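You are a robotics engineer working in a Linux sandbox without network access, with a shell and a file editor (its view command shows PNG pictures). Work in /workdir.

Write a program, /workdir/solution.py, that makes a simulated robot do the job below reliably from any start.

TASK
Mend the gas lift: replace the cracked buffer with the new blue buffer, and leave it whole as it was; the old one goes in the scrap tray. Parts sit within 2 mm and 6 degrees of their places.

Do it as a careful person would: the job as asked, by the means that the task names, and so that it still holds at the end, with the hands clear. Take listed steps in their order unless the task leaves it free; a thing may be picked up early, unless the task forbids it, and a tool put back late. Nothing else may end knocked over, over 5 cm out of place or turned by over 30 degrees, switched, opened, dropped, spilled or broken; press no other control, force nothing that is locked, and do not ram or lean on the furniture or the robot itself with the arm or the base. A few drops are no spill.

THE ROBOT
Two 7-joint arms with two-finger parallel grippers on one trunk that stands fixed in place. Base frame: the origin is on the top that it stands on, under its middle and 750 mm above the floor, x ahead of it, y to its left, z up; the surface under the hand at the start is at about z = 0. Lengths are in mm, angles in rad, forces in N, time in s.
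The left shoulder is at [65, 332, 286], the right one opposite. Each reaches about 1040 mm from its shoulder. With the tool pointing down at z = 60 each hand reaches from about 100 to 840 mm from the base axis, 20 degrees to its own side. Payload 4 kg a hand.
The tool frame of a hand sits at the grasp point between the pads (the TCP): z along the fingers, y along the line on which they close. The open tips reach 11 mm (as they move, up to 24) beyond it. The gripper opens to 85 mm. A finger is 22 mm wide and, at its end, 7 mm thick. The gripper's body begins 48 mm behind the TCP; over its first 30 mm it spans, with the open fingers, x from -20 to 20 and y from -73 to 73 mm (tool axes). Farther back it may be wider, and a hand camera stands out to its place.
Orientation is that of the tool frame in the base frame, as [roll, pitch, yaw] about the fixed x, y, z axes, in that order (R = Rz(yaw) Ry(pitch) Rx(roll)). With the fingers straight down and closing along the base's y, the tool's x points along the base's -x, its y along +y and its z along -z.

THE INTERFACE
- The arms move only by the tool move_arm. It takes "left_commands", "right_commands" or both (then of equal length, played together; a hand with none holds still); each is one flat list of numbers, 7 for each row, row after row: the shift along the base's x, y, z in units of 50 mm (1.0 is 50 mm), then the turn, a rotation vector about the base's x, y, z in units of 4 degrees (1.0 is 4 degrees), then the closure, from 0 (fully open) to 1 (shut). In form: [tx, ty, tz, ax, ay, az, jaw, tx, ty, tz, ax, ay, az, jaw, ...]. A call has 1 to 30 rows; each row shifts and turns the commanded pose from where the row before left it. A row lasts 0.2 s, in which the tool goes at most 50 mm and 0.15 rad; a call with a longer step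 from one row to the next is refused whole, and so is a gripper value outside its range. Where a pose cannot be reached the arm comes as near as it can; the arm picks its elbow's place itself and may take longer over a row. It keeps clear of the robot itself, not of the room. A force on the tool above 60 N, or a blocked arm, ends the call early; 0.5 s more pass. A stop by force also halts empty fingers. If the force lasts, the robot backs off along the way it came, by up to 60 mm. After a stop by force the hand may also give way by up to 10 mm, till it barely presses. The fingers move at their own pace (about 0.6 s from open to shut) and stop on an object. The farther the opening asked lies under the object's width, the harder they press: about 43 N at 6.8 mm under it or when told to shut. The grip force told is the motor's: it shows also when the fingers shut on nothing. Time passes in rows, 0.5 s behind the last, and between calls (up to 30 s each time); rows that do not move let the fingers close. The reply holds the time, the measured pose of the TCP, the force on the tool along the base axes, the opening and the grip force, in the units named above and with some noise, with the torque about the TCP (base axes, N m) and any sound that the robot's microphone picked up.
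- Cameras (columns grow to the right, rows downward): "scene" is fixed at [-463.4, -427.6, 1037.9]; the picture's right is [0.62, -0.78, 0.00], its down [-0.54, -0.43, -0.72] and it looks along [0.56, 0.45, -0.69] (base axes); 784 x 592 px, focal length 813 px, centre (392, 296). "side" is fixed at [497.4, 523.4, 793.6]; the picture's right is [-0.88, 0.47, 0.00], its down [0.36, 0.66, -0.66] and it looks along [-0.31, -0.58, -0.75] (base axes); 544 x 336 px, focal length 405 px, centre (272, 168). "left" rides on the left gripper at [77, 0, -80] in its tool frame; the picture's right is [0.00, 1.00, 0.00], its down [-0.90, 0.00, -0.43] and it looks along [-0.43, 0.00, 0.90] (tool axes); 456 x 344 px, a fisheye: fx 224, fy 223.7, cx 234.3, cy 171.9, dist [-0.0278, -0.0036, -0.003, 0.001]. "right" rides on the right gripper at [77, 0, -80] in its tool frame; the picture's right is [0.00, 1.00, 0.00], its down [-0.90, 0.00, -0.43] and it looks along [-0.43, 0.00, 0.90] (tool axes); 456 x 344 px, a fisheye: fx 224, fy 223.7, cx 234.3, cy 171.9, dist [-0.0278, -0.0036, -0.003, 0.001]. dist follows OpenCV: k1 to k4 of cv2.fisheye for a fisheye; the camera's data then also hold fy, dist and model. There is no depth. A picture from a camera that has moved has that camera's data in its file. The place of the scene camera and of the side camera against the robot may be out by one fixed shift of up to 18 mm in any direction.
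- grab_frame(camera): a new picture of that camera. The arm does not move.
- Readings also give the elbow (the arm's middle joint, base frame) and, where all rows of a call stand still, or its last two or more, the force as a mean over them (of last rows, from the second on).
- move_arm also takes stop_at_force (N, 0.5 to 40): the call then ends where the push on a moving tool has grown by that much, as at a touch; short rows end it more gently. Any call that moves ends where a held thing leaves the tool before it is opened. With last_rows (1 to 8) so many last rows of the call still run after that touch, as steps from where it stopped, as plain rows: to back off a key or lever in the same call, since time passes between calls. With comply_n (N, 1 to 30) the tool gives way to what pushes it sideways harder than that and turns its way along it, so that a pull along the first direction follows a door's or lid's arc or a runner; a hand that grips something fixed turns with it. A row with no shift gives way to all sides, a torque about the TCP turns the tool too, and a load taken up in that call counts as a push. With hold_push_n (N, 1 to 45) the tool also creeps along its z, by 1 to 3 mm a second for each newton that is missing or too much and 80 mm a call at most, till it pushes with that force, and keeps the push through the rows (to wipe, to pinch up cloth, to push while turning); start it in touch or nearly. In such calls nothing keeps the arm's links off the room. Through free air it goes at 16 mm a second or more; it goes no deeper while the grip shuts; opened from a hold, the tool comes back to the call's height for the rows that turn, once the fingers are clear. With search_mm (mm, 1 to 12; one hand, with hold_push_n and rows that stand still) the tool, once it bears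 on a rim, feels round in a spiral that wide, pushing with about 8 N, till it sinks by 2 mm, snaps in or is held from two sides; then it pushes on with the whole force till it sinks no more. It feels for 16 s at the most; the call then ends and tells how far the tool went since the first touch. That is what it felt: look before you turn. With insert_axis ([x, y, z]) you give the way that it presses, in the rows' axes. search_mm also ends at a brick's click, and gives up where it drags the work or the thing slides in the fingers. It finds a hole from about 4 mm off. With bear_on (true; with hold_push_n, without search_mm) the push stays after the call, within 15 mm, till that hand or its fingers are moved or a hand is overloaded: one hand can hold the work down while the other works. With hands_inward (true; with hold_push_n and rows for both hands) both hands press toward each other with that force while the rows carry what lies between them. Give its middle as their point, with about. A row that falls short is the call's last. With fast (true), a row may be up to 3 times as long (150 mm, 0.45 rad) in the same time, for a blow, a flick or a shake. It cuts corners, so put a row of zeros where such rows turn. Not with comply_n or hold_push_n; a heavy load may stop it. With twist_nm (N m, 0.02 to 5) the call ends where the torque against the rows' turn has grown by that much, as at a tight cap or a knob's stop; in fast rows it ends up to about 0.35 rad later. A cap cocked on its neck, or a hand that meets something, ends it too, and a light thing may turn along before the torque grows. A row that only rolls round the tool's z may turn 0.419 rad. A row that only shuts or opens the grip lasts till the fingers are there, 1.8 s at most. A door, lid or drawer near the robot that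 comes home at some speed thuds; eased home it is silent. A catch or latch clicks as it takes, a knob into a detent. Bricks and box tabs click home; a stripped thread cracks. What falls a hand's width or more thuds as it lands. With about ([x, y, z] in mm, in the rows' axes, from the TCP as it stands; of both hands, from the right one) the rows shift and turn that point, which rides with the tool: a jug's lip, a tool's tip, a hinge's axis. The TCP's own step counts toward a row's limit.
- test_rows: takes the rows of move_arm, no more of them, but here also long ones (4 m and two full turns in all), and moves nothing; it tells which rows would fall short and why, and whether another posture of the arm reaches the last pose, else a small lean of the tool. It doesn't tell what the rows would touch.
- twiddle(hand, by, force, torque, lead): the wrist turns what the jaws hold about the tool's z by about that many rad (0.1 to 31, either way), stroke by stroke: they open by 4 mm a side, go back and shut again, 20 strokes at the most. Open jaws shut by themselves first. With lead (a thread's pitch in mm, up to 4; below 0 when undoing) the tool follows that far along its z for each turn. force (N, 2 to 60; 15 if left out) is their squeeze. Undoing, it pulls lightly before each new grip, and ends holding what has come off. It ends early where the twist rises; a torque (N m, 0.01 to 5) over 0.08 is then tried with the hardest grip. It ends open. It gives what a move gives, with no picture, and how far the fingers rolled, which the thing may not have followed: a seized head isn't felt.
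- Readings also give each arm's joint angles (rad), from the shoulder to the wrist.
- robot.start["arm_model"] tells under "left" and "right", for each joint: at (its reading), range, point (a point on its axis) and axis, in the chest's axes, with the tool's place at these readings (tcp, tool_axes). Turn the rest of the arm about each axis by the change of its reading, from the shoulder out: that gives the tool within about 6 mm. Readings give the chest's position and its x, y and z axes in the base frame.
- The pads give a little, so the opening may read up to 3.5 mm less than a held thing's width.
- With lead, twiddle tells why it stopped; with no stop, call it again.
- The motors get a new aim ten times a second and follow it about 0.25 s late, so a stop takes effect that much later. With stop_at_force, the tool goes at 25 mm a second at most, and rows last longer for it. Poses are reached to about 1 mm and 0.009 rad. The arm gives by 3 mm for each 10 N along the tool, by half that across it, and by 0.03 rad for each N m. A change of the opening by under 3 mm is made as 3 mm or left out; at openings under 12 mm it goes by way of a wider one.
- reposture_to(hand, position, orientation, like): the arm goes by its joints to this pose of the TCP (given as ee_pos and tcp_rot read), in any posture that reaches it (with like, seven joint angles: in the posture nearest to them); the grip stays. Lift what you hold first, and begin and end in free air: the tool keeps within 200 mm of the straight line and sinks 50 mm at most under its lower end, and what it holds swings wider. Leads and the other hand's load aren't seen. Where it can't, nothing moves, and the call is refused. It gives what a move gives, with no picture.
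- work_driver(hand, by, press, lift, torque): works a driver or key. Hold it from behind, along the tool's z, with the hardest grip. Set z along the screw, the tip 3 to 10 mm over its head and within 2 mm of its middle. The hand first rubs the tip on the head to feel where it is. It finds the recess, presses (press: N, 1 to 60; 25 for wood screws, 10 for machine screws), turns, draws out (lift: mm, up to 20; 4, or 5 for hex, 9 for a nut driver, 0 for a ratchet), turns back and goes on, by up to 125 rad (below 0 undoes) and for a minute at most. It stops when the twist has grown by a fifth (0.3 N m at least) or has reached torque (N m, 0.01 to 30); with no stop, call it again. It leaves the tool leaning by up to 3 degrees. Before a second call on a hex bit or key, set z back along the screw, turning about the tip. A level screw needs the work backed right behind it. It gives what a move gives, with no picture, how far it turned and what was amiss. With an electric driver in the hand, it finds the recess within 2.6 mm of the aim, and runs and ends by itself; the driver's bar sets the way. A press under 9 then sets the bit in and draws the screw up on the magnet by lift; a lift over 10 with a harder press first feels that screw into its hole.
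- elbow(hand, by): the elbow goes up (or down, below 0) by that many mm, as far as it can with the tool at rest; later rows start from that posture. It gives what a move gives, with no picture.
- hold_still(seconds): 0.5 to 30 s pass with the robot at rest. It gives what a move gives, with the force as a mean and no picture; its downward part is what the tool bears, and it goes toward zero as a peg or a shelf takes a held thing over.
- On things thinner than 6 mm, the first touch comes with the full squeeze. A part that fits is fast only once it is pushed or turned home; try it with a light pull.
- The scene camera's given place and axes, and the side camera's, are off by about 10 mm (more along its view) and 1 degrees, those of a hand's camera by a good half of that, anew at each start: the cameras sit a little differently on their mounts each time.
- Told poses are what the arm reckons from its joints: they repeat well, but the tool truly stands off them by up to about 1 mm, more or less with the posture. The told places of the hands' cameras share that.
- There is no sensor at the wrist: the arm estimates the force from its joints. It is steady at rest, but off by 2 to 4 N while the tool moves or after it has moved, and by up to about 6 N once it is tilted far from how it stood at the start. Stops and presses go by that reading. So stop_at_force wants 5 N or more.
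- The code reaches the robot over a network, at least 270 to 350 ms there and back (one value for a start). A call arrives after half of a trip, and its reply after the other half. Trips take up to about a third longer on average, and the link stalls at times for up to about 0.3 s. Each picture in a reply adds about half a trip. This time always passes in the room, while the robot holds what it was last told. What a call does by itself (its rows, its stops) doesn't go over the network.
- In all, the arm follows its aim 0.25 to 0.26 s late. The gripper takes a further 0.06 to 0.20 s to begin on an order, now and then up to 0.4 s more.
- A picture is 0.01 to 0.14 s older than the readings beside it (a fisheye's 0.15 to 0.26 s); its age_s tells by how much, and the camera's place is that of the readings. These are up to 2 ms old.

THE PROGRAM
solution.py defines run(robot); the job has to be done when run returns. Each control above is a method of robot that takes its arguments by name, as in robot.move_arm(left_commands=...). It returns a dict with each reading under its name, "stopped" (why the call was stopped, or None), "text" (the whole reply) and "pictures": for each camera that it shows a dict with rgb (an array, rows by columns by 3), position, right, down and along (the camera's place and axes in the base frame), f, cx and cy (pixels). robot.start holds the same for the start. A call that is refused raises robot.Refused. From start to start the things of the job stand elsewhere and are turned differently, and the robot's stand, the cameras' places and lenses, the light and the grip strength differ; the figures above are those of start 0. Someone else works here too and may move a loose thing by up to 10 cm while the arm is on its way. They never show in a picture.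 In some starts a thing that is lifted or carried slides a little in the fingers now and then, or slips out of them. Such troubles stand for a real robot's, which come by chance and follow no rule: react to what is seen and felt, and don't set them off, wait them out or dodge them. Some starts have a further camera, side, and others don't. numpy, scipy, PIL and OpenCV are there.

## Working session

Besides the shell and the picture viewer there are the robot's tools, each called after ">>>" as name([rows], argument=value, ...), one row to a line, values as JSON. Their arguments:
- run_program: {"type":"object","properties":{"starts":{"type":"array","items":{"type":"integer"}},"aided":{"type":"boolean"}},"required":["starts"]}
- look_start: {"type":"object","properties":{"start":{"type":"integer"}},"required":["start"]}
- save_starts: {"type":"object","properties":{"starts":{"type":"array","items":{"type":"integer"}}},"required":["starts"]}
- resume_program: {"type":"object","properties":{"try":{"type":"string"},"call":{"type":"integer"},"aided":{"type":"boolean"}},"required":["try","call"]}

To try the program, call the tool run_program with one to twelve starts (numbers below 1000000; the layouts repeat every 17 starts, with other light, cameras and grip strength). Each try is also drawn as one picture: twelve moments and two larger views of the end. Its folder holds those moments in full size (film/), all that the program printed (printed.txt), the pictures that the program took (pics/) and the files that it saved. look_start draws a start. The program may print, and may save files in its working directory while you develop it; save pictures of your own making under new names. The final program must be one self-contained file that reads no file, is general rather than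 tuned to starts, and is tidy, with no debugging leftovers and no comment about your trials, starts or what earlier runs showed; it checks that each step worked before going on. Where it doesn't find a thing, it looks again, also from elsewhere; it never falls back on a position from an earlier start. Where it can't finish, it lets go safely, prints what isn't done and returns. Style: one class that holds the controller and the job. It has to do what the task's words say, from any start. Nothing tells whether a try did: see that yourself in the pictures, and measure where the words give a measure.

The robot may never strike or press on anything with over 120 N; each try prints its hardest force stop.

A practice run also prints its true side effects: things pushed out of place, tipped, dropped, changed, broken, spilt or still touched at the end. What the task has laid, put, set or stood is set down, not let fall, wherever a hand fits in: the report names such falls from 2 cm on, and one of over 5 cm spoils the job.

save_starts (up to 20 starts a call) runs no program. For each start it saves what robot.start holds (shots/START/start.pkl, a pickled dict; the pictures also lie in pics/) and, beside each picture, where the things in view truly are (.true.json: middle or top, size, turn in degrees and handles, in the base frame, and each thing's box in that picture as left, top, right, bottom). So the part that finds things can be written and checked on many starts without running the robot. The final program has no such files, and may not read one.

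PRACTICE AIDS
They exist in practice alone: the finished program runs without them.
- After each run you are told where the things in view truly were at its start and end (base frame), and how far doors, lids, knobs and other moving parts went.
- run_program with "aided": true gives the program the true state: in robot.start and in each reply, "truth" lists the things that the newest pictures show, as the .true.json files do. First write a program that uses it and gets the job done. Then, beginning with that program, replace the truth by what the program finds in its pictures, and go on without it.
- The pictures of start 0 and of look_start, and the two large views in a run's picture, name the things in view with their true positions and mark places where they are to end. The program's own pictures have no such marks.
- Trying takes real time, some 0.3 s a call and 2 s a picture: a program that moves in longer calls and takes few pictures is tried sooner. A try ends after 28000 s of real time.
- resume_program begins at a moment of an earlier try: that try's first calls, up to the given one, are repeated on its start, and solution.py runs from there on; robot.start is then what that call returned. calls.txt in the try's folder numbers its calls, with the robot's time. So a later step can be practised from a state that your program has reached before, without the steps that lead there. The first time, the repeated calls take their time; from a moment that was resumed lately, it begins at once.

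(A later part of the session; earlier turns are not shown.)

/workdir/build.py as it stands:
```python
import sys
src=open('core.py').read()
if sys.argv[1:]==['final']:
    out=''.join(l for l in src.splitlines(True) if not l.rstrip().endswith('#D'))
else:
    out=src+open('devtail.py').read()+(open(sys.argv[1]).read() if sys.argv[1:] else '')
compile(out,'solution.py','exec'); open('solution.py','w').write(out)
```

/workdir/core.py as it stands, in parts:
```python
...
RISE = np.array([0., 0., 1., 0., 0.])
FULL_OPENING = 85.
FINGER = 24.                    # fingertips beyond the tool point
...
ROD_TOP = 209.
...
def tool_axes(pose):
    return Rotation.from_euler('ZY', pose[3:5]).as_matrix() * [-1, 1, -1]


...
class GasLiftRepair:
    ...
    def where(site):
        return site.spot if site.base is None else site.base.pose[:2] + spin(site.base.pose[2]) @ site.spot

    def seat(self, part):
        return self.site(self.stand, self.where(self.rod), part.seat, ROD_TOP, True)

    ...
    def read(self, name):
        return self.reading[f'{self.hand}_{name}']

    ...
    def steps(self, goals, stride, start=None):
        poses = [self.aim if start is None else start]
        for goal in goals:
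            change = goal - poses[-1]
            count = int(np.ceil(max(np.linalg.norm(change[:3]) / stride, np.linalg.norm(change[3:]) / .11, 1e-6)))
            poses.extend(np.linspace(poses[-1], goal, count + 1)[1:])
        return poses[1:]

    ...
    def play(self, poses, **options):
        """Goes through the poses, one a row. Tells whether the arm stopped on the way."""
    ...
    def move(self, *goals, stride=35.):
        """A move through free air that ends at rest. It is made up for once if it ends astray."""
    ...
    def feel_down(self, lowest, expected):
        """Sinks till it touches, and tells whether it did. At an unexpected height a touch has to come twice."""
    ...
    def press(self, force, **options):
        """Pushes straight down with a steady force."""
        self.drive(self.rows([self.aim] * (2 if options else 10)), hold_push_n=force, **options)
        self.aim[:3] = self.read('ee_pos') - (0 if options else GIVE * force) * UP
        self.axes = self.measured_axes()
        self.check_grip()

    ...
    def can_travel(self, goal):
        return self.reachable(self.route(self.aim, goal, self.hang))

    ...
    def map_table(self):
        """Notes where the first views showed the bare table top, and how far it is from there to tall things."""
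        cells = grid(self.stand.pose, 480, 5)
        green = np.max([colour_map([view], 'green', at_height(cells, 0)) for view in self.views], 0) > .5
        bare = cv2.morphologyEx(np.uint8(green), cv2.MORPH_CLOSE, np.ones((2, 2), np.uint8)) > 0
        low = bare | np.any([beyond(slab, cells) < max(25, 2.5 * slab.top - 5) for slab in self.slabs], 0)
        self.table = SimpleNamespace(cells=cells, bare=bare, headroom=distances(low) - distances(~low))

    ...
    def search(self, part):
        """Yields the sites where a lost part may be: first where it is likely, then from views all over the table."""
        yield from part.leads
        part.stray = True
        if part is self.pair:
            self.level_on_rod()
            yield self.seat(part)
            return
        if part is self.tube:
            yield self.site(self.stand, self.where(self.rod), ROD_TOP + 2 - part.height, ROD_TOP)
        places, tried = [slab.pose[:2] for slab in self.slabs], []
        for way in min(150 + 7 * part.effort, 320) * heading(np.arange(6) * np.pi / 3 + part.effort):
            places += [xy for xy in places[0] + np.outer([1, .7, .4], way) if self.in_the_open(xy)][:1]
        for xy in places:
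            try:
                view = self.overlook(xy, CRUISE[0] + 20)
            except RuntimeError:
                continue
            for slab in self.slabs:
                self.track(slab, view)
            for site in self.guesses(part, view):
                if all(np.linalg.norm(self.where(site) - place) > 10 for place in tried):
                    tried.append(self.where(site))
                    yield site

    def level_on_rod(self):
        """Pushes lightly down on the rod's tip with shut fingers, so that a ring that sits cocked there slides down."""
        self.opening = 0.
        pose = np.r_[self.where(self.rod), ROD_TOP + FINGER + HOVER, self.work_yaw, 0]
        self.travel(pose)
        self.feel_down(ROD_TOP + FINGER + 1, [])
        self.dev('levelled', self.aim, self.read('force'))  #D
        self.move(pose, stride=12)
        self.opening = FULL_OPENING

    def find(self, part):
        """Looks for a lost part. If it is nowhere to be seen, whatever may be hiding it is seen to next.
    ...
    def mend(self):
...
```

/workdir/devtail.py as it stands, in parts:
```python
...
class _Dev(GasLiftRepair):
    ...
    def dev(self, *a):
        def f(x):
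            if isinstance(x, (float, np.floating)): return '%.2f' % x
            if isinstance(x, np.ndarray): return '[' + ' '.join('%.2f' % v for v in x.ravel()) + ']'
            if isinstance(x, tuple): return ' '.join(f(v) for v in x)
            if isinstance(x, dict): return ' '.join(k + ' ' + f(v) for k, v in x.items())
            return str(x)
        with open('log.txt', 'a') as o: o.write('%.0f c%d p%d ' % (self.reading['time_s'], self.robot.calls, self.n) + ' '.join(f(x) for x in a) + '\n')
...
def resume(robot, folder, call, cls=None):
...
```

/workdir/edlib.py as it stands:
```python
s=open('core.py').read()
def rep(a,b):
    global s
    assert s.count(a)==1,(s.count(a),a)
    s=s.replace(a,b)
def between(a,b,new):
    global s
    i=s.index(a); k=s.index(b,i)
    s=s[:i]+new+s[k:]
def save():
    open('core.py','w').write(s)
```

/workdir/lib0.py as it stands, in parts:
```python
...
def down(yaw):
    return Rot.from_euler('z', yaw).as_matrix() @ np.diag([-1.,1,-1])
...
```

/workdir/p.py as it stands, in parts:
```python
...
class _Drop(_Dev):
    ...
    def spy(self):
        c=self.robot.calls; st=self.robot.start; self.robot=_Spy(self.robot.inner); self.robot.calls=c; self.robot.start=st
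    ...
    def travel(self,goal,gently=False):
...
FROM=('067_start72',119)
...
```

```bash
cd /workdir && cat runs/070_start72/log.txt | cut -c1-200
```

```text
207 c119 p0 STEP bearing on the lower washer
211 c123 p1 track stand [0.24 -0.16 0.00] 0.89
211 c123 p1 sight bearing on the lower washer seat [-0.75 -1.55] 0.20 0.58
211 c123 p1 not seen
211 c123 p1 EXAM bearing on the lower washer [389.62 -166.88] -> None TRUE [([390.0, -167.0, 206.0], 36), ([398.0, -346.0, 24.0], 0), ([528.0, -308.0, 19.0], 0)]
216 c126 p1 touch []
217 c127 p1 touch []
217 c127 p1 levelled [389.62 -166.88 241.30 1.50 0.00] [-1.6, 0.3, 1.3]
222 c132 p2 track stand [0.07 0.13 -0.00] 0.89
222 c132 p2 sight bearing on the lower washer seat [-0.80 -1.55] 0.19 0.57
222 c132 p2 not seen
222 c132 p2 EXAM bearing on the lower washer [389.69 -166.75] -> None TRUE [([390.0, -167.0, 206.0], 34), ([398.0, -346.0, 24.0], 0), ([528.0, -308.0, 19.0], 0)]
225 c136 p3 track stand [-0.11 0.03 -0.00] 0.89
225 c136 p3 sight bearing on the lower washer seat [-0.80 -1.55] 0.18 0.69
225 c136 p3 not seen
225 c136 p3 EXAM bearing on the lower washer [389.59 -166.71] -> None TRUE [([390.0, -167.0, 206.0], 34), ([398.0, -346.0, 24.0], 0), ([528.0, -308.0, 19.0], 0)]
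227 c137 p3 END
```

```bash
cd /workdir && cat > ed4.py <<'E'
from edlib import *
rep('''        self.feel_down(ROD_TOP + FINGER + 1, [])
''','''        if self.feel_down(ROD_TOP + FINGER + 1, []):
            self.press(25)
''')
save()
E
python3 ed4.py; python3 build.py p.py
```

```text
(no output)
```

>>> resume_program(try="067_start72", call=119, aided=true)

```text
start 72: the program ran to its end; ended at 232 s after 20 calls; force stops 0; side effects: none; picture: runs/071_start72/film.png
truly, at the start (base frame, mm): gas lift stand middle [389.0, -167.0, 105.0], turned -33.0 degrees; blue buffer middle [472.0, -416.0, 18.0], turned -71.0 degrees; outer tube middle [389.0, -167.0, 130.0], turned -33.0 degrees; thrust washer middle [389.0, -167.0, 197.0], turned -33.0 degrees; retaining cap middle [389.0, -167.0, 206.0], turned -33.0 degrees; scrap top [203.0, -123.0, 4.0], turned -38.0 degrees; gas lift leaflet middle [525.0, 16.0, 133.0], turned -43.0 degrees
truly, at the end (base frame, mm): gas lift stand middle [389.0, -167.0, 105.0], turned -33.0 degrees; blue buffer middle [473.0, -416.0, 18.0], turned -71.0 degrees; thrust washer middle [390.0, -167.0, 206.0], turned -26.0 degrees; ball bearing middle [392.0, -164.0, 209.0], turned -33.0 degrees; thrust washer middle [398.0, -346.0, 24.0], turned -34.0 degrees; outer tube middle [289.0, -449.0, 66.0], turned -33.0 degrees; thrust washer middle [528.0, -308.0, 19.0], turned -33.0 degrees; retaining cap middle [398.0, -345.0, 16.0], turned -33.0 degrees; cracked buffer middle [389.0, -167.0, 171.0], turned -38.0 degrees; scrap top [203.0, -123.0, 4.0], turned -38.0 degrees; gas lift leaflet middle [525.0, 16.0, 133.0], turned -43.0 degrees; scrap tray middle [203.0, -123.0, 15.0], turned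 -38.0 degrees; peg board middle [485.0, -350.0, 13.0], turned -45.0 degrees
```

```bash
cd /workdir && cat runs/071_start72/log.txt | cut -c1-200
```

```text
207 c119 p0 STEP bearing on the lower washer
211 c123 p1 track stand [0.22 -0.11 0.00] 0.89
211 c123 p1 sight bearing on the lower washer seat [-0.80 -1.55] 0.18 0.61
211 c123 p1 not seen
211 c123 p1 EXAM bearing on the lower washer [389.61 -166.83] -> None TRUE [([390.0, -167.0, 206.0], 36), ([398.0, -346.0, 24.0], 0), ([528.0, -308.0, 19.0], 0)]
216 c126 p1 touch []
218 c127 p1 touch []
220 c128 p1 levelled [390.10 -166.70 227.25 1.50 0.00] [-5.4, -2.3, 24.1]
223 c129 p1 ASTRAY [0.00 0.00 4.20 0.00 0.00]
227 c134 p2 track stand [-0.29 -0.19 0.00] 0.89
227 c134 p2 sight bearing on the lower washer seat [-0.55 -1.35] 0.18 0.76
227 c134 p2 not seen
227 c134 p2 EXAM bearing on the lower washer [389.32 -167.02] -> None TRUE [([390.0, -167.0, 206.0], 32), ([398.0, -346.0, 24.0], 0), ([528.0, -308.0, 19.0], 0)]
230 c138 p3 track stand [0.20 0.13 -0.00] 0.90
230 c138 p3 sight bearing on the lower washer seat [-0.95 -1.55] 0.17 0.70
230 c138 p3 not seen
230 c138 p3 EXAM bearing on the lower washer [389.52 -166.89] -> None TRUE [([390.0, -167.0, 206.0], 32), ([398.0, -346.0, 24.0], 0), ([528.0, -308.0, 19.0], 0)]
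232 c139 p3 END
```

```bash
cd /workdir && cat > ed5.py <<'E'
from edlib import *
between('''    def level_on_rod(self):''','''    def find(self, part):''','''    def level_on_rod(self):
        """Sinks lightly astride the rod's tip, from two sides, so that a ring that sits cocked there slides down."""
        for yaws in ([0], [-np.pi / 2, np.pi / 2]):
            pose = min((np.r_[self.where(self.rod), ROD_TOP + FINGER + 16, self.work_yaw + yaw, 0] for yaw in yaws),
                       key=self.strain)
            self.opening = 17.
            if self.can_travel(pose):
                self.travel(pose)
                self.feel_down(pose[2] - 22, [])
                self.dev('levelled', self.aim, self.read('force'))  #D
                self.move(pose, stride=12)
        self.opening = FULL_OPENING

''')
save()
E
python3 ed5.py; python3 build.py p.py
```

```text
(no output)
```

>>> resume_program(try="067_start72", call=119, aided=true)

```text
start 72: the program ran to its end; ended at 240 s after 23 calls; force stops 0; side effects: none; picture: runs/072_start72/film.png
truly, at the start (base frame, mm): gas lift stand middle [389.0, -167.0, 105.0], turned -33.0 degrees; blue buffer middle [472.0, -416.0, 18.0], turned -71.0 degrees; outer tube middle [389.0, -167.0, 130.0], turned -33.0 degrees; thrust washer middle [389.0, -167.0, 197.0], turned -33.0 degrees; retaining cap middle [389.0, -167.0, 206.0], turned -33.0 degrees; scrap top [203.0, -123.0, 4.0], turned -38.0 degrees; gas lift leaflet middle [525.0, 16.0, 133.0], turned -43.0 degrees
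truly, at the end (base frame, mm): gas lift stand middle [389.0, -167.0, 105.0], turned -33.0 degrees; blue buffer middle [473.0, -416.0, 18.0], turned -71.0 degrees; thrust washer middle [389.0, -167.0, 181.0], turned -34.0 degrees; ball bearing middle [396.0, -169.0, 193.0], turned -92.0 degrees; thrust washer middle [398.0, -346.0, 24.0], turned -34.0 degrees; outer tube middle [289.0, -449.0, 66.0], turned -33.0 degrees; thrust washer middle [528.0, -308.0, 19.0], turned -33.0 degrees; retaining cap middle [398.0, -345.0, 16.0], turned -33.0 degrees; cracked buffer middle [390.0, -167.0, 171.0], turned -37.0 degrees; scrap top [203.0, -123.0, 4.0], turned -38.0 degrees; gas lift leaflet middle [525.0, 16.0, 133.0], turned -43.0 degrees; scrap tray middle [203.0, -123.0, 15.0], turned -38.0 degrees; peg board middle [485.0, -350.0, 13.0], turned -45.0 degrees
```

```bash
cd /workdir && cat runs/072_start72/log.txt | cut -c1-200
```

```text
207 c119 p0 STEP bearing on the lower washer
211 c123 p1 track stand [0.22 -0.20 0.00] 0.89
211 c123 p1 sight bearing on the lower washer seat [-0.75 -1.55] 0.19 0.64
211 c123 p1 not seen
211 c123 p1 EXAM bearing on the lower washer [389.61 -166.91] -> None TRUE [([390.0, -167.0, 206.0], 36), ([398.0, -346.0, 24.0], 0), ([528.0, -308.0, 19.0], 0)]
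216 c127 p1 levelled [389.61 -166.91 227.00 1.50 0.00] [0.4, 0.7, 2.9]
226 c132 p1 levelled [389.61 -166.91 227.00 3.07 0.00] [-1.6, -0.7, 0.9]
234 c137 p2 track stand [-0.26 -0.01 -0.00] 0.92
234 c137 p2 sight bearing on the lower washer seat [-0.60 -0.80] 0.16 0.20
234 c137 p2 not seen
234 c137 p2 EXAM bearing on the lower washer [389.35 -166.92] -> None TRUE [([389.0, -167.0, 181.0], 0), ([398.0, -346.0, 24.0], 0), ([528.0, -308.0, 19.0], 0)]
237 c141 p3 track stand [-0.02 0.04 -0.00] 0.92
237 c141 p3 sight bearing on the lower washer seat [-1.15 -1.55] 0.20 0.20
237 c141 p3 not seen
237 c141 p3 EXAM bearing on the lower washer [389.33 -166.88] -> None TRUE [([389.0, -167.0, 181.0], 0), ([398.0, -346.0, 24.0], 0), ([528.0, -308.0, 19.0], 0)]
240 c142 p3 END
```

```bash
cd /workdir && cat > ed6.py <<'E'
from edlib import *
between('''    def level_on_rod(self):''','''    def find(self, part):''','')
rep('''            self.level_on_rod()
            yield self.seat(part)
''','')
save()
E
python3 ed6.py; diff core_v13.py core.py; python3 build.py
```

```text
787c787
<         strayed may be graspable from some sides only, so each try comes from another side.
---
>         strayed or given trouble may be graspable from some sides only, so each try comes from another side.
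790c790,791
<         pick_yaw, put_yaw = self.work_yaw + sides * [part.stray, self.is_tipped(part)]
---
>         awkward = part.effort > PATIENCE / 4
>         pick_yaw, put_yaw = self.work_yaw + sides * [part.stray or awkward, self.is_tipped(part) or awkward]
1063c1064,1067
<         """Looks closely for a part at about a site. Notes where it is and how it lies, if it scores least there."""
---
>         """Looks closely for a part at about a site. Notes where it is and how it lies, if it scores least there.
> 
>         One view doesn't tell how high a loose washer lies, whether on the cap or beside it; that takes several.
>         """
1071c1075
<             if upright_only or part.site and not self.is_flat(part, site):
---
>             if upright_only or part.site and (site.pinned or part.colour != 'steel'):
1078a1083,1089
>         if part.colour == 'steel' and not site.pinned and not self.is_flat(part, site):
>             level, perched, _ = fit_shape(views, part, xy, lambda _: site.z, tips[0])
>             self.dev('perched', level, perched, part.site is not None)  #D
>             if level > score - .025 and (part.site or level > least):
>                 part.site = self.site(site.base, perched[:2], site.z)
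>                 return
>             part.site = None
1234a1246
>             self.doubt(part)
1264c1276
<         if not part.site.pinned:
---
>         if not part.leads[0].pinned:
```

>>> run_program(starts=[83,88,76,93,94,95], aided=false)

```text
start 83: the program ran to its end; ended at 557 s after 286 calls; force stops 0; side effects: none; picture: runs/073_start83/film.png
truly, at the start (base frame, mm): gas lift stand middle [342.0, 82.0, 105.0], turned -89.0 degrees; blue buffer middle [308.0, -148.0, 18.0], turned 26.0 degrees; outer tube middle [342.0, 82.0, 130.0], turned -89.0 degrees; thrust washer middle [342.0, 82.0, 197.0], turned -89.0 degrees; retaining cap middle [342.0, 82.0, 206.0], turned -89.0 degrees; scrap top [221.0, 242.0, 4.0], turned -75.0 degrees; gas lift leaflet middle [537.0, 138.0, 133.0], turned -93.0 degrees; peg board middle [295.0, -140.0, 13.0], turned -90.0 degrees
truly, at the end (base frame, mm): gas lift stand middle [342.0, 82.0, 105.0], turned -89.0 degrees; blue buffer middle [343.0, 83.0, 171.0], turned 37.0 degrees; outer tube middle [342.0, 82.0, 130.0], turned -92.0 degrees; thrust washer middle [342.0, 82.0, 197.0], turned -92.0 degrees; retaining cap middle [342.0, 82.0, 206.0], turned -91.0 degrees; cracked buffer middle [225.0, 243.0, 13.0], turned -83.0 degrees; scrap top [221.0, 242.0, 4.0], turned -75.0 degrees; gas lift leaflet middle [537.0, 138.0, 133.0], turned -93.0 degrees; scrap tray middle [221.0, 242.0, 15.0], turned -75.0 degrees; peg board middle [295.0, -140.0, 13.0], turned -90.0 degrees; orange work t-shirt middle [183.0, 642.0, 44.0], its own corners (two of the hem, then the upper outer ends) [[191.0, 548.0, 3.0], [165.0, 652.0, 2.0], [311.0, 561.0, 12.0], [123.0, 573.0, 1.0]],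 the middle of its top edge [215.0, 752.0, 5.0], 12% lying open
Trying again because the top washer was not gripped.
The gas lift is mended.

start 88: the program ran to its end; ended at 565 s after 284 calls; force stops 0; side effects: none; picture: runs/073_start88/film.png
truly, at the start (base frame, mm): gas lift stand middle [244.0, -93.0, 105.0], turned -74.0 degrees; blue buffer middle [225.0, -359.0, 18.0], turned 61.0 degrees; outer tube middle [244.0, -93.0, 130.0], turned -74.0 degrees; thrust washer middle [244.0, -93.0, 197.0], turned -74.0 degrees; retaining cap middle [244.0, -93.0, 206.0], turned -74.0 degrees; scrap top [256.0, 92.0, 4.0], turned -94.0 degrees; scrap tray middle [256.0, 92.0, 15.0], turned -94.0 degrees; peg board middle [295.0, -290.0, 13.0], turned -90.0 degrees; gas lift leaflet middle [588.0, -176.0, 133.0], turned -97.0 degrees
truly, at the end (base frame, mm): gas lift stand middle [244.0, -93.0, 105.0], turned -74.0 degrees; blue buffer middle [244.0, -94.0, 171.0], turned 47.0 degrees; outer tube middle [243.0, -93.0, 130.0], turned -75.0 degrees; thrust washer middle [244.0, -93.0, 197.0], turned -74.0 degrees; retaining cap middle [244.0, -93.0, 206.0], turned -75.0 degrees; cracked buffer middle [249.0, 92.0, 13.0], turned -74.0 degrees; scrap top [256.0, 92.0, 4.0], turned -94.0 degrees; scrap tray middle [256.0, 92.0, 15.0], turned -94.0 degrees; peg board middle [295.0, -290.0, 13.0], turned -90.0 degrees; gas lift leaflet middle [588.0, -176.0, 133.0], turned -97.0 degrees
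The gas lift is mended.

start 76: the program ran to its end; ended at 541 s after 269 calls; force stops 0; side effects: none; picture: runs/073_start76/film.png
truly, at the start (base frame, mm): gas lift stand middle [348.0, 111.0, 105.0], turned -110.0 degrees; blue buffer middle [284.0, -134.0, 18.0], turned -118.0 degrees; outer tube middle [348.0, 111.0, 130.0], turned -110.0 degrees; thrust washer middle [348.0, 111.0, 197.0], turned -110.0 degrees; retaining cap middle [348.0, 111.0, 206.0], turned -110.0 degrees; scrap top [208.0, 286.0, 4.0], turned -95.0 degrees; gas lift leaflet middle [609.0, 190.0, 133.0], turned -91.0 degrees; peg board middle [299.0, -91.0, 13.0], turned -90.0 degrees
truly, at the end (base frame, mm): gas lift stand middle [348.0, 111.0, 105.0], turned -110.0 degrees; blue buffer middle [348.0, 111.0, 171.0], turned -70.0 degrees; outer tube middle [348.0, 111.0, 130.0], turned -111.0 degrees; thrust washer middle [348.0, 111.0, 197.0], turned -110.0 degrees; retaining cap middle [348.0, 111.0, 206.0], turned -115.0 degrees; cracked buffer middle [210.0, 288.0, 13.0], turned -110.0 degrees; scrap top [208.0, 287.0, 4.0], turned -95.0 degrees; gas lift leaflet middle [609.0, 190.0, 133.0], turned -91.0 degrees; peg board middle [299.0, -91.0, 13.0], turned -90.0 degrees; scrap tray middle [208.0, 287.0, 15.0], turned -95.0 degrees
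The gas lift is mended.

start 93: the program ran to its end; ended at 860 s after 439 calls; force stops 0; side effects: none; picture: runs/073_start93/film.png
truly, at the start (base frame, mm): gas lift stand middle [348.0, 111.0, 105.0], turned -110.0 degrees; blue buffer middle [284.0, -134.0, 18.0], turned -118.0 degrees; outer tube middle [348.0, 111.0, 130.0], turned -110.0 degrees; thrust washer middle [348.0, 111.0, 197.0], turned -110.0 degrees; retaining cap middle [348.0, 111.0, 206.0], turned -110.0 degrees; scrap top [208.0, 286.0, 4.0], turned -95.0 degrees; gas lift leaflet middle [609.0, 190.0, 133.0], turned -91.0 degrees; peg board middle [299.0, -91.0, 13.0], turned -90.0 degrees
truly, at the end (base frame, mm): gas lift stand middle [348.0, 111.0, 105.0], turned -110.0 degrees; blue buffer middle [349.0, 111.0, 171.0], turned -71.0 degrees; outer tube middle [348.0, 111.0, 130.0], turned -117.0 degrees; thrust washer middle [348.0, 111.0, 197.0], turned -111.0 degrees; retaining cap middle [348.0, 111.0, 206.0], turned -112.0 degrees; cracked buffer middle [201.0, 284.0, 13.0], turned -111.0 degrees; scrap top [208.0, 286.0, 4.0], turned -95.0 degrees; gas lift leaflet middle [609.0, 190.0, 133.0], turned -91.0 degrees; peg board middle [300.0, -89.0, 13.0], turned -90.0 degrees; scrap tray middle [208.0, 286.0, 15.0], turned -95.0 degrees
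Trying again because something is in the way of the new buffer.
Trying again because something is in the way of the new buffer.
Trying again because something is in the way of the new buffer.
Trying again because the tube has slid in the fingers.
The gas lift is mended.

start 94: the program ran to its end; ended at 1110 s after 778 calls; force stops 0; side effects: none; picture: runs/073_start94/film.png
truly, at the start (base frame, mm): gas lift stand middle [291.0, -85.0, 105.0], turned -109.0 degrees; blue buffer middle [275.0, -348.0, 18.0], turned 137.0 degrees; outer tube middle [291.0, -85.0, 130.0], turned -109.0 degrees; thrust washer middle [291.0, -85.0, 197.0], turned -109.0 degrees; retaining cap middle [291.0, -85.0, 206.0], turned -109.0 degrees; scrap top [271.0, 88.0, 4.0], turned -90.0 degrees; peg board middle [310.0, -293.0, 13.0], turned -91.0 degrees
truly, at the end (base frame, mm): gas lift stand middle [291.0, -85.0, 105.0], turned -109.0 degrees; blue buffer middle [275.0, -348.0, 18.0], turned 137.0 degrees; thrust washer middle [290.0, -87.0, 206.0], turned -147.0 degrees; ball bearing middle [336.0, -262.0, 12.0], turned 56.0 degrees; thrust washer middle [251.0, -237.0, 24.0], turned -109.0 degrees; outer tube middle [389.0, 35.0, 66.0], turned 95.0 degrees; thrust washer middle [369.0, -294.0, 19.0], turned -108.0 degrees; retaining cap middle [252.0, -237.0, 16.0], turned -107.0 degrees; cracked buffer middle [291.0, -85.0, 171.0], turned -126.0 degrees; scrap top [271.0, 88.0, 4.0], turned -90.0 degrees; scrap tray middle [271.0, 88.0, 15.0], turned -90.0 degrees; peg board middle [310.0, -293.0, 13.0], turned -91.0 degrees; gas lift leaflet middle [582.0, -21.0, 133.0], turned -88.0 degrees
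Trying again because the bearing on the lower washer is not where it was.
Trying again because the lower washer was not found.
Trying again because the lower washer was not found.
Trying again because the lower washer was not found.
Trying again because the lower washer was not found.
Trying again because the lower washer was not found.
Trying again because the lower washer was not found.
Trying again because the lower washer was not found.
Trying again because the lower washer was not found.
Trying again because the lower washer was not found.
Trying again because the lower washer was not found.
Trying again because the lower washer was not found.
Stopped because all tries with the lower washer have failed. Not done: put the cracked buffer in the scrap tray, fit the new buffer, fit the lower washer, fit the bearing, fit the upper washer, fit the tube, fit the top washer, fit the cap.

start 95: the program ran to its end; ended at 640 s after 330 calls; force stops 0; side effects: none; picture: runs/073_start95/film.png
truly, at the start (base frame, mm): gas lift stand middle [227.0, -86.0, 105.0], turned -67.0 degrees; blue buffer middle [249.0, -347.0, 18.0], turned 36.0 degrees; outer tube middle [227.0, -86.0, 130.0], turned -67.0 degrees; thrust washer middle [227.0, -86.0, 197.0], turned -67.0 degrees; retaining cap middle [227.0, -86.0, 206.0], turned -67.0 degrees; scrap top [246.0, 90.0, 4.0], turned -79.0 degrees; gas lift leaflet middle [568.0, -21.0, 133.0], turned -102.0 degrees; peg board middle [295.0, -290.0, 13.0], turned -90.0 degrees; scrap tray middle [246.0, 90.0, 15.0], turned -79.0 degrees
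truly, at the end (base frame, mm): gas lift stand middle [227.0, -86.0, 105.0], turned -67.0 degrees; blue buffer middle [227.0, -86.0, 171.0], turned 17.0 degrees; outer tube middle [226.0, -86.0, 130.0], turned -68.0 degrees; thrust washer middle [226.0, -86.0, 197.0], turned -68.0 degrees; retaining cap middle [227.0, -86.0, 206.0], turned -69.0 degrees; cracked buffer middle [242.0, 92.0, 13.0], turned -68.0 degrees; scrap top [246.0, 90.0, 4.0], turned -79.0 degrees; scrap tray middle [246.0, 90.0, 15.0], turned -79.0 degrees; peg board middle [295.0, -290.0, 13.0], turned -90.0 degrees; gas lift leaflet middle [568.0, -21.0, 133.0], turned -102.0 degrees
Trying again because the new buffer is not where it was.
The gas lift is mended.
```

```bash
cd /workdir && grep -n "STEP tube" -A14 runs/073_start94/log.txt | sed -n 1,34p | cut -c1-200; echo; grep -n "STEP tube" -A12 runs/067_start72/log.txt | sed -n 1,13p | cut -c1-200; echo; for d in runs/067_* runs/073_*; do echo $d $(grep -m1 "sight tube seat" $d/log.txt | cut -d' ' -f7-8) $(grep -m1 "grip tube" $d/log.txt | cut -d' ' -f6-20| sed 's/np.float64//' | cut -c1-70) $(grep -A1 -m1 "grip tube" $d/log.txt | tail -1 | cut -d' ' -f4-20) $(grep -m1 "in hand tube" $d/log.txt | cut -d' ' -f6-20); done; grep -h perched runs/073_*/log.txt -B1 | cut -c1-150
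```

```text
40:120 c68 p14 STEP tube
41-120 c69 p14 plan tube 0.00 [290.07 -85.19 192.00 -0.00 0.00] [250.17 -234.70 136.00 -0.00 0.00]
42-127 c72 p15 track stand [0.13 -0.12 -0.00] 0.84
43-127 c72 p15 sight tube seat [0.20 -0.20] 0.65 1.00
44-143 c76 p15 grip tube 49.30 23.80 [-0.8, 0.9, 0.5] [-0.00 0.21 -0.10] [0, np.float64(0.0)]
45-145 c77 p15 lifted [-0.2, 1.3, -5.0] [0.54 0.26 -0.30]
46-149 c78 p15 TEXT heard: thud
47-154 c81 p16 track peg board [0.28 -1.68 0.00] 0.50
48-154 c81 p16 in hand tube 1.90 -0.40 0.33 49.00
49-159 c83 p16 touch [0.20]
50-162 c84 p16 TEXT heard: thud
51-164 c86 p17 track peg board [-0.13 1.35 -0.00] 0.82
52-164 c86 p17 sight tube 9.00 [0.55 -1.30] 0.55 1.00
53:164 c86 p17 STEP tube
54-164 c86 p17 sites [109.75 -124.84 389.75 35.16 169.75 -24.84] 3.00
55-164 c87 p17 plan tube 0.00 [250.85 -236.35 136.00 -0.00 0.00] [109.75 -124.84 127.00 -0.00 0.00]
56-168 c90 p18 track peg board [-0.10 0.11 0.00] 0.82
57-168 c90 p18 sight tube 9.00 [0.55 0.40] 0.55 1.00
58-176 c93 p18 grip tube 49.00 22.60 [-0.7, 1.6, -0.8] [-0.29 -0.33 -0.10] [0, np.float64(-0.09971959817837664)]
59-179 c94 p18 lifted [0.0, 0.4, -4.0] [-0.59 0.19 0.50]
60-186 c98 p19 in hand tube 1.50 0.20 0.32 49.00
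61-192 c100 p19 touch [0.40]
62-197 c103 p20 sight tube 0.00 [-1.50 0.55] 0.51 1.00
63-197 c103 p20 STEP upper washer
64-203 c107 p21 sight upper washer 23.00 [0.25 -1.25] 0.48 1.00
65-220 c119 p24 shape upper washer [0.06 0.13] [251.92 -236.57 18.34] [-0.65 0.09 0.75]
66-220 c119 p24 perched 0.19 [249.94 -236.30 24.00] True
67-220 c119 p24 STEP bearing on the lower washer
--
138:309 c195 p44 STEP tube
139-316 c200 p45 track stand [0.15 0.03 -0.00] 0.91
140-316 c200 p45 track peg board [-0.31 0.01 -0.00] 0.99
141-316 c200 p45 track tray [274.00 92.00 0.00] 0.97
142:316 c200 p45 STEP tube

41:118 c69 p14 STEP tube
42-118 c70 p14 plan tube 0.00 [389.49 -166.68 192.00 1.50 0.00] [398.19 -345.58 136.00 1.50 0.00]
43-124 c73 p15 track stand [-0.08 -0.15 0.00] 0.85
44-124 c73 p15 sight tube seat [0.35 0.40] 0.64 1.00
45-139 c77 p15 grip tube 49.90 28.80 [-1.0, -1.0, 0.6] [0.19 0.23 0.10] [0, np.float64(0.03803164675973249)]
46-142 c78 p15 lifted [-1.4, 0.8, -4.7] [0.08 0.14 -0.30]
47-150 c82 p16 track peg board [0.38 0.17 0.00] 0.74
48-150 c82 p16 in hand tube 1.52 -0.25 0.32 49.90
49-156 c84 p16 touch [0.60]
50-158 c85 p16 TEXT heard: thud
51-160 c87 p17 track peg board [0.22 0.12 0.00] 0.79
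52-160 c87 p17 sight tube 9.00 [0.35 -0.20] 0.56 1.00
53:160 c87 p17 STEP tube

runs/067_start69 [0.40 0.00] 48.30 31.10 [-1.5, -0.7, 2.7] [0.37 0.03 0.30] [0, (0.5501184341205072 lifted [-0.2, 0.1, -3.3] [0.76 0.57 0.10] tube 0.95 0.55 0.37 48.30
runs/067_start70 [-0.55 -0.35] 49.10 42.70 [-2.3, -0.8, 0.7] [0.38 -0.55 -0.10] [0, (0.07440358993142 lifted [-1.1, -0.6, -4.2] [-0.44 0.17 -0.20] tube 0.72 0.28 0.40 49.10
runs/067_start71 [0.20 0.35] 48.30 36.80 [2.2, -0.1, 1.7] [0.18 0.59 0.40] [0, (0.00119210070957499 lifted [1.4, -2.5, -2.5] [0.74 0.40 0.60] tube 0.75 0.00 0.34 48.30
runs/067_start72 [0.35 0.40] 49.90 28.80 [-1.0, -1.0, 0.6] [0.19 0.23 0.10] [0, (0.0380316467597324 lifted [-1.4, 0.8, -4.7] [0.08 0.14 -0.30] tube 1.52 -0.25 0.32 49.90
runs/067_start73 [-0.20 -0.40] 49.30 47.90 [0.9, 1.5, 1.1] [0.13 0.17 -0.40] [0, (0.38422086272676204 lifted [0.5, 0.0, -4.4] [-0.29 -0.35 -0.40] tube 3.25 0.09 0.32 49.30
runs/067_start74 [0.00 0.00] 49.70 21.80 [1.3, -1.5, -0.4] [-0.24 -0.01 -0.40] [0, (0.0398130838693 lifted [-0.6, 0.2, -4.3] [0.41 -0.47 -0.50] tube 1.84 0.22 0.27 49.70
runs/067_start75 [0.00 0.20] 50.10 35.30 [1.9, -1.9, 0.4] [0.38 -0.34 -0.10] [0, (-0.09248504133256 lifted [1.4, 0.5, -4.3] [0.58 0.40 0.10] tube 2.26 -0.04 0.36 50.10
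runs/067_start76 [0.60 0.20] 49.30 46.60 [0.7, 1.5, 0.8] [0.18 -0.03 -0.00] [0, (0.6189539018470799 lifted [1.6, 0.9, -3.0] [0.77 -0.22 -0.00] tube 2.02 0.62 0.33 49.30
runs/067_start77 [0.20 0.00] 48.70 44.60 [0.5, 0.2, 3.0] [0.22 -0.17 0.40] [0, (0.0)] lifted [-0.1, 0.6, -3.9] [-0.20 0.88 -0.00] tube -5.40 0.34 0.35 48.40
runs/067_start78 [0.00 0.55] 49.70 37.40 [-0.5, 0.3, 1.7] [0.22 0.21 0.40] [0, (0.20063680751209015 lifted [0.2, 0.7, -4.3] [0.41 0.69 0.30] tube 0.20 0.20 0.42 49.70
runs/067_start79 [0.35 0.40] 49.10 44.70 [0.7, 0.4, 0.9] [0.42 0.12 -0.70] [0, (0.0)] lifted [0.9, -1.3, -5.3] [-0.46 -0.58 -0.60] tube 1.50 0.75 0.37 49.10
runs/067_start80 [0.60 0.75] 50.20 31.00 [0.3, 0.8, 0.0] [0.24 1.11 -0.10] [0, (0.0)] lifted [0.5, 3.1, -5.2] [-0.80 -0.14 0.10] tube 0.25 0.01 0.38 50.20
runs/073_start76 [0.20 0.00] 49.30 46.10 [0.6, 0.6, 0.0] [0.43 0.22 -0.10] [0, (0.5388619079583773) lifted [1.3, 1.1, -3.0] [-0.48 -0.34 -0.00] tube 1.58 0.53 0.34 49.30
runs/073_start83 [0.00 -0.55] 48.30 19.80 [-0.7, -1.2, 2.2] [0.19 -0.10 0.20] [0, (0.053027612126781 lifted [-1.0, 0.1, -3.5] [-0.43 -0.05 -0.30] tube 1.11 0.13 0.37 48.30
runs/073_start88 [0.20 -0.20] 48.40 23.00 [0.0, 0.7, 0.5] [-0.10 -0.57 0.70] [0, (0.2766321204644753 lifted [-0.5, 1.0, -2.9] [0.24 0.22 0.40] tube 0.55 0.40 0.40 48.40
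runs/073_start93 [0.20 0.40] 49.30 46.90 [-0.5, -0.1, -0.2] [-0.15 0.05 -0.20] [0, (0.2356545207542 lifted [-0.3, 0.8, -4.0] [-0.67 -0.08 0.30] tube 1.51 0.10 0.33 48.40
runs/073_start94 [0.20 -0.20] 49.30 23.80 [-0.8, 0.9, 0.5] [-0.00 0.21 -0.10] [0, (0.0)] lifted [-0.2, 1.3, -5.0] [0.54 0.26 -0.30] tube 1.90 -0.40 0.33 49.00
runs/073_start95 [0.40 0.00] 49.60 46.20 [1.4, 0.6, 0.4] [-0.21 -0.23 -0.10] [0, (0.200875705449562 lifted [-0.6, 1.2, -6.8] [-0.00 -0.09 0.50] tube 1.70 0.00 0.38 49.60
215 c119 p24 shape upper washer [0.12 0.15] [230.68 -141.69 17.80] [-0.59 0.16 0.79]
215 c119 p24 perched 0.22 [228.75 -141.10 24.00] True
--
234 c134 p27 shape upper washer [0.09 0.17] [365.93 -189.79 17.75] [-0.60 0.12 0.79]
234 c134 p27 perched 0.25 [364.04 -188.74 24.00] True
--
242 c133 p25 shape upper washer [0.06 0.14] [235.55 -219.19 18.42] [-0.65 -0.17 0.74]
242 c133 p25 perched 0.22 [233.57 -219.42 24.00] True
--
224 c119 p24 shape upper washer [0.12 0.18] [207.38 -122.04 10.22] [-0.73 -0.06 0.68]
224 c119 p24 perched 0.19 [227.97 -137.65 24.00] True
--
220 c119 p24 shape upper washer [0.06 0.13] [251.92 -236.57 18.34] [-0.65 0.09 0.75]
220 c119 p24 perched 0.19 [249.94 -236.30 24.00] True
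--
223 c120 p24 shape upper washer [0.08 0.16] [241.62 -220.78 18.53] [-0.59 0.32 0.74]
223 c120 p24 perched 0.24 [239.63 -220.19 24.00] True
```

```bash
cd /workdir && grep -n "def lift" -A14 core.py; cat > p21.py <<'E'
class _L(_Drop):
    plan_=[]
    def state(self):
        r=self.robot.grab_frame(camera='scene')
        return [(t['name'][:6],np.round(t['centre'],1).tolist(),t['tilt']) for t in r.get('truth',[]) if t['name'] in('thrust washer','ball bearing','outer tube','cracked buffer') and np.hypot(*(np.array(t['centre'][:2])-self.where(self.rod)))<20]
    def lift(self,part,site):
        start=self.aim.copy()
        self.play(self.steps([start+16*RISE],2)); self.move(start+70*RISE,stride=12)
        for d,stride in self.plan_:
            off=np.r_[d,0,0,0]
            self.move(start+80*RISE+off,stride=12); f=self.read('force')
            self.move(start+172*RISE+off,stride=stride)
            s=self.state(); self.dev('TRIAL',np.array(d),stride,'force',f,s)
            if not any(n=='thrust' and abs(c[2]-181)<1 and t<3 for n,c,t in s) or not any(n=='ball b' and abs(c[2]-185)<1 for n,c,t in s): raise KeyboardInterrupt
            self.move(start+150*RISE,stride=12)
            while self.aim[2]>start[2]+72:
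                if self.play(self.steps([start+70*RISE],5),stop_at_force=8):
                    self.dev('caught',self.aim[2]-start[2]); self.press(8,search_mm=3,insert_axis=[0,0,-1])
        raise KeyboardInterrupt
def run(robot):
    j=resume(robot,*FROM,_L); j.spy(); j.map_table(); j.plan_=PLAN
    try: j.mend()
    except (RuntimeError,KeyboardInterrupt) as e: print(e)
    j.dev('END')
E
(cat pdrop.py; echo "FROM=('073_start94',68); PLAN=[((0,0),12)]+[((r*a,r*b),12) for r in (.8,1.6,2.4) for a,b in ((1,0),(0,1),(-1,0),(0,-1))]"; cat p21.py) > p.py; python3 build.py p.py
```

```text
746:    def lift_at(self, part, site):
747-        """How far the hand hovers above its grasp at a site."""
748-        return 16. if self.is_flat(part, site) else max(site.top - site.z, min(part.height, 10)) + HOVER
749-
750-    @staticmethod
751-    def opening_for(width):
752-        return width + max(11, .4 * width)
753-
754-    def easiest(self, part, site, width, poses, liked_yaw):
755-        """(cost, pose) of the two easiest of some poses for handling a part at a site."""
756-        obstacles = self.obstacles(part)
757-        obstacles = obstacles[np.linalg.norm(obstacles[:, :2] - self.where(site), axis=1) > 6 + 15 * (site.z > 50)]
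758-        costs = [self.strain(pose, self.lift_at(part, site)) + .5 * abs(pose[3] - liked_yaw)
759-                 + self.crowding(pose, self.opening_for(width), obstacles, min(site.z, PLATE_TOP)) for pose in poses]
760-        return [(costs[index], poses[index]) for index in np.argsort(costs)[:2]]
--
1279:    def lift(self, part, site):
1280-        """Lifts the gripped part off its site. If the cracked buffer clings to it, it is set back for another try."""
1281-        start = self.aim
1282-        self.play(self.steps([start + 16 * RISE], 1 if part is self.cap else 2))
1283-        self.dev('lifted', self.read('force'), self.read('ee_pos') - self.aim[:3])  #D
1284-        on_buffer = site.z == self.lower_washer.seat and self.is_seat(self.old_buffer.site)
1285-        if on_buffer and part.effort < PATIENCE / 4 and not self.buffer_stays():
1286-            self.feel_down(start[2] - 4, [start[2]])
1287-            self.let_go()
1288-            part.site = site
1289-        self.move(start + self.lift_at(part, site) * RISE, stride=12)
1290-
1291-    def buffer_stays(self):
1292-        """Whether the foot of the cracked buffer still shows at its seat, on the camera's side."""
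1293-        self.move(self.aim)
```

>>> resume_program(try="073_start94", call=68, aided=true)

```text
start 94: the program ran to its end; ended at 294 s after 75 calls; force stops 0; side effects: gl tube is still touched; picture: runs/074_start94/film.png
truly, at the start (base frame, mm): gas lift stand middle [291.0, -85.0, 105.0], turned -109.0 degrees; blue buffer middle [275.0, -348.0, 18.0], turned 137.0 degrees; outer tube middle [291.0, -85.0, 130.0], turned -109.0 degrees; thrust washer middle [291.0, -85.0, 197.0], turned -109.0 degrees; retaining cap middle [291.0, -85.0, 206.0], turned -109.0 degrees; scrap top [271.0, 88.0, 4.0], turned -90.0 degrees; peg board middle [310.0, -293.0, 13.0], turned -91.0 degrees
truly, at the end (base frame, mm): gas lift stand middle [291.0, -85.0, 105.0], turned -109.0 degrees; blue buffer middle [275.0, -348.0, 18.0], turned 137.0 degrees; thrust washer middle [274.0, -189.0, 6.0], turned -132.0 degrees; outer tube middle [291.0, -86.0, 199.0], turned -105.0 degrees; thrust washer middle [369.0, -294.0, 19.0], turned -108.0 degrees; retaining cap middle [252.0, -237.0, 16.0], turned -107.0 degrees; scrap top [271.0, 88.0, 4.0], turned -90.0 degrees; scrap tray middle [271.0, 88.0, 15.0], turned -90.0 degrees; peg board middle [310.0, -293.0, 13.0], turned -91.0 degrees; gas lift leaflet middle [582.0, -21.0, 133.0], turned -88.0 degrees
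```

```bash
cd /workdir && cat runs/074_start94/log.txt | cut -c1-260
```

```text
120 c68 p0 STEP tube
120 c69 p0 plan tube 0.00 [290.07 -85.19 192.00 -0.00 0.00] [250.17 -234.70 136.00 -0.00 0.00]
127 c72 p1 track stand [-0.19 -0.18 -0.00] 0.85
127 c72 p1 sight tube seat [0.20 0.05] 0.64 1.00
143 c76 p1 grip tube 49.00 23.40 [-1.9, 2.2, -0.3] [-0.27 0.07 -0.50] [0, np.float64(0.0)]
153 c81 p1 TRIAL [0.00 0.00] 12 force [-1.6, 2.6, -4.5] [('thrust', [291.0, -85.0, 181.0], 0), ('ball b', [291.0, -86.0, 185.0], 0), ('outer ', [292.0, -86.0, 302.0], 0), ('cracke', [290.0, -85.0, 171.0], 0)]
164 c86 p1 TRIAL [0.80 0.00] 12 force [-1.3, 1.3, -3.6] [('thrust', [291.0, -85.0, 181.0], 0), ('ball b', [291.0, -86.0, 185.0], 0), ('outer ', [292.0, -86.0, 302.0], 1), ('cracke', [290.0, -85.0, 171.0], 0)]
175 c91 p1 TRIAL [0.00 0.80] 12 force [0.9, 0.2, -4.3] [('thrust', [291.0, -85.0, 181.0], 0), ('ball b', [291.0, -86.0, 185.0], 0), ('outer ', [291.0, -85.0, 302.0], 1), ('cracke', [290.0, -85.0, 171.0], 0)]
186 c96 p1 TRIAL [-0.80 0.00] 12 force [-0.3, 0.2, -3.6] [('thrust', [291.0, -85.0, 181.0], 0), ('ball b', [291.0, -86.0, 185.0], 0), ('outer ', [291.0, -86.0, 302.0], 0), ('cracke', [290.0, -85.0, 171.0], 0)]
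198 c101 p1 TRIAL [0.00 -0.80] 12 force [-1.0, 1.6, -4.8] [('thrust', [291.0, -85.0, 181.0], 0), ('ball b', [291.0, -86.0, 185.0], 0), ('outer ', [291.0, -87.0, 302.0], 1), ('cracke', [290.0, -85.0, 171.0], 0)]
209 c106 p1 TRIAL [1.60 0.00] 12 force [-0.6, 1.7, -3.8] [('thrust', [291.0, -85.0, 181.0], 0), ('ball b', [291.0, -86.0, 185.0], 0), ('outer ', [292.0, -86.0, 303.0], 1), ('cracke', [290.0, -85.0, 171.0], 0)]
220 c111 p1 TRIAL [0.00 1.60] 12 force [0.0, 0.8, -4.7] [('thrust', [291.0, -85.0, 181.0], 0), ('ball b', [291.0, -86.0, 185.0], 0), ('outer ', [291.0, -85.0, 302.0], 1), ('cracke', [290.0, -85.0, 171.0], 0)]
223 c112 p1 TEXT heard: thud
231 c116 p1 TRIAL [-1.60 0.00] 12 force [-1.1, -0.3, -5.4] [('thrust', [291.0, -85.0, 181.0], 0), ('ball b', [291.0, -86.0, 185.0], 0), ('outer ', [290.0, -85.0, 303.0], 0), ('cracke', [290.0, -85.0, 171.0], 0)]
243 c121 p1 TRIAL [0.00 -1.60] 12 force [-0.8, 2.9, -3.3] [('thrust', [291.0, -85.0, 181.0], 0), ('ball b', [291.0, -86.0, 185.0], 0), ('outer ', [291.0, -87.0, 303.0], 1), ('cracke', [290.0, -85.0, 171.0], 0)]
254 c126 p1 TRIAL [2.40 0.00] 12 force [-1.0, 0.9, -3.6] [('thrust', [291.0, -85.0, 181.0], 0), ('ball b', [291.0, -86.0, 185.0], 0), ('outer ', [292.0, -85.0, 303.0], 2), ('cracke', [290.0, -85.0, 171.0], 0)]
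265 c131 p1 TRIAL [0.00 2.40] 12 force [-0.5, -0.5, -3.0] [('thrust', [290.0, -85.0, 181.0], 0), ('ball b', [291.0, -85.0, 185.0], 0), ('outer ', [291.0, -83.0, 302.0], 1), ('cracke', [290.0, -85.0, 171.0], 0)]
276 c136 p1 TRIAL [-2.40 0.00] 12 force [1.1, 0.9, -3.6] [('thrust', [290.0, -85.0, 181.0], 0), ('ball b', [291.0, -85.0, 185.0], 0), ('outer ', [289.0, -85.0, 302.0], 0), ('cracke', [290.0, -85.0, 171.0], 0)]
288 c141 p1 TRIAL [0.00 -2.40] 12 force [-1.8, 2.2, -3.4] [('thrust', [291.0, -86.0, 181.0], 0), ('ball b', [291.0, -86.0, 185.0], 0), ('outer ', [291.0, -89.0, 302.0], 1), ('cracke', [290.0, -85.0, 171.0], 0)]
294 c143 p1 END
```

```bash
cd /workdir && sed -n 74,80p runs/073_start94/calls.txt; cat > p22.py <<'E'
class _L(_Drop):
    def state(self,cam='scene'):
        r=self.robot.grab_frame(camera=cam)
        return [(t['name'][:6],np.round(t['centre'],1).tolist(),t['tilt']) for t in r.get('truth',[]) if t['name'] in('thrust washer','ball bearing','outer tube','cracked buffer') and np.hypot(*(np.array(t['centre'][:2])-self.where(self.rod)))<40]
def run(robot):
    now=robot.start
    j=resume(robot,FROM[0],FROM[1],_L); j.spy(); j.reading=now
    j.aim=np.r_[now[j.hand+'_ee_pos'][:2],208,j.work_yaw,0]; j.axes=tool_axes(j.aim); j.opening=43.
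    start=j.aim-16*RISE
    j.dev('at',j.aim,now[j.hand+'_ee_pos'],j.state())
    for h in STOPS:
        j.play(j.steps([start+h*RISE],12)+[start+h*RISE]*2)
        j.dev('LIFT',h,j.read('ee_pos'),j.read('force'),j.state())
E
(cat pdrop.py; echo "FROM=('073_start94',68); STOPS=[124,130,136,142,148,154,160,172]"; cat p22.py) > p.py; python3 build.py p.py
```

```text
74 135.3 s move_arm
75 139.2 s move_arm
76 142.8 s move_arm
77 145.2 s move_arm
78 149.3 s move_arm
79 149.7 s test_rows
80 153.5 s move_arm
```

>>> resume_program(try="073_start94", call=77, aided=true)

```text
start 94: the program ran to its end; ended at 164 s after 17 calls; force stops 0; side effects: gl tube is still touched; picture: runs/075_start94/film.png
truly, at the start (base frame, mm): gas lift stand middle [291.0, -85.0, 105.0], turned -109.0 degrees; blue buffer middle [275.0, -348.0, 18.0], turned 137.0 degrees; outer tube middle [291.0, -85.0, 130.0], turned -109.0 degrees; thrust washer middle [291.0, -85.0, 197.0], turned -109.0 degrees; retaining cap middle [291.0, -85.0, 206.0], turned -109.0 degrees; scrap top [271.0, 88.0, 4.0], turned -90.0 degrees; peg board middle [310.0, -293.0, 13.0], turned -91.0 degrees
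truly, at the end (base frame, mm): gas lift stand middle [291.0, -85.0, 105.0], turned -109.0 degrees; blue buffer middle [275.0, -348.0, 18.0], turned 137.0 degrees; thrust washer middle [291.0, -86.0, 181.0], turned -109.0 degrees; ball bearing middle [290.0, -85.0, 185.0], turned -108.0 degrees; outer tube middle [290.0, -85.0, 301.0], turned -109.0 degrees; thrust washer middle [369.0, -294.0, 19.0], turned -108.0 degrees; retaining cap middle [252.0, -237.0, 16.0], turned -107.0 degrees; cracked buffer middle [291.0, -86.0, 171.0], turned -109.0 degrees; scrap top [271.0, 88.0, 4.0], turned -90.0 degrees; scrap tray middle [271.0, 88.0, 15.0], turned -90.0 degrees; gas lift leaflet middle [582.0, -21.0, 133.0], turned -88.0 degrees; peg board middle [310.0, -293.0, 13.0], turned -91.0 degrees
```

```bash
cd /workdir && cat runs/075_start94/log.txt | cut -c1-260
```

```text
145 c69 p0 at [290.50 -85.10 208.00 -0.00 0.00] [290.5, -85.1, 207.8] [('outer ', [291.0, -85.0, 146.0], 0)]
149 c71 p0 LIFT 124 [290.2, -84.8, 315.5] [-1.0, 0.4, -3.4] [('outer ', [290.0, -85.0, 254.0], 0), ('cracke', [291.0, -86.0, 171.0], 0)]
151 c73 p0 LIFT 130 [290.4, -85.9, 321.5] [-0.4, 0.7, -3.3] [('outer ', [291.0, -85.0, 260.0], 0), ('cracke', [291.0, -86.0, 171.0], 0)]
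153 c75 p0 LIFT 136 [290.5, -85.5, 327.8] [-1.0, 1.1, -4.3] [('thrust', [291.0, -86.0, 181.0], 0), ('outer ', [291.0, -85.0, 266.0], 0), ('cracke', [291.0, -86.0, 171.0], 0)]
155 c77 p0 LIFT 142 [290.7, -85.3, 333.1] [-0.7, 0.2, -3.9] [('thrust', [291.0, -86.0, 181.0], 0), ('ball b', [290.0, -85.0, 185.0], 0), ('outer ', [291.0, -85.0, 271.0], 0), ('cracke', [291.0, -86.0, 171.0], 0)]
157 c79 p0 LIFT 148 [290.8, -85.2, 339.1] [0.0, 0.0, -4.8] [('thrust', [291.0, -86.0, 181.0], 0), ('ball b', [290.0, -85.0, 185.0], 0), ('outer ', [291.0, -85.0, 277.0], 0), ('cracke', [291.0, -86.0, 171.0], 0)]
159 c81 p0 LIFT 154 [290.1, -85.8, 345.4] [1.3, -0.2, -4.9] [('thrust', [291.0, -86.0, 181.0], 0), ('ball b', [290.0, -85.0, 185.0], 0), ('outer ', [290.0, -86.0, 283.0], 0), ('cracke', [291.0, -86.0, 171.0], 0)]
161 c83 p0 LIFT 160 [290.1, -85.6, 351.0] [0.8, -0.2, -4.0] [('thrust', [291.0, -86.0, 181.0], 0), ('ball b', [290.0, -85.0, 185.0], 0), ('outer ', [290.0, -85.0, 289.0], 0), ('cracke', [291.0, -86.0, 171.0], 0)]
163 c85 p0 LIFT 172 [290.2, -85.6, 363.1] [0.1, -0.4, -3.0] [('thrust', [291.0, -86.0, 181.0], 0), ('ball b', [290.0, -85.0, 185.0], 0), ('outer ', [290.0, -85.0, 301.0], 0), ('cracke', [291.0, -86.0, 171.0], 0)]
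```

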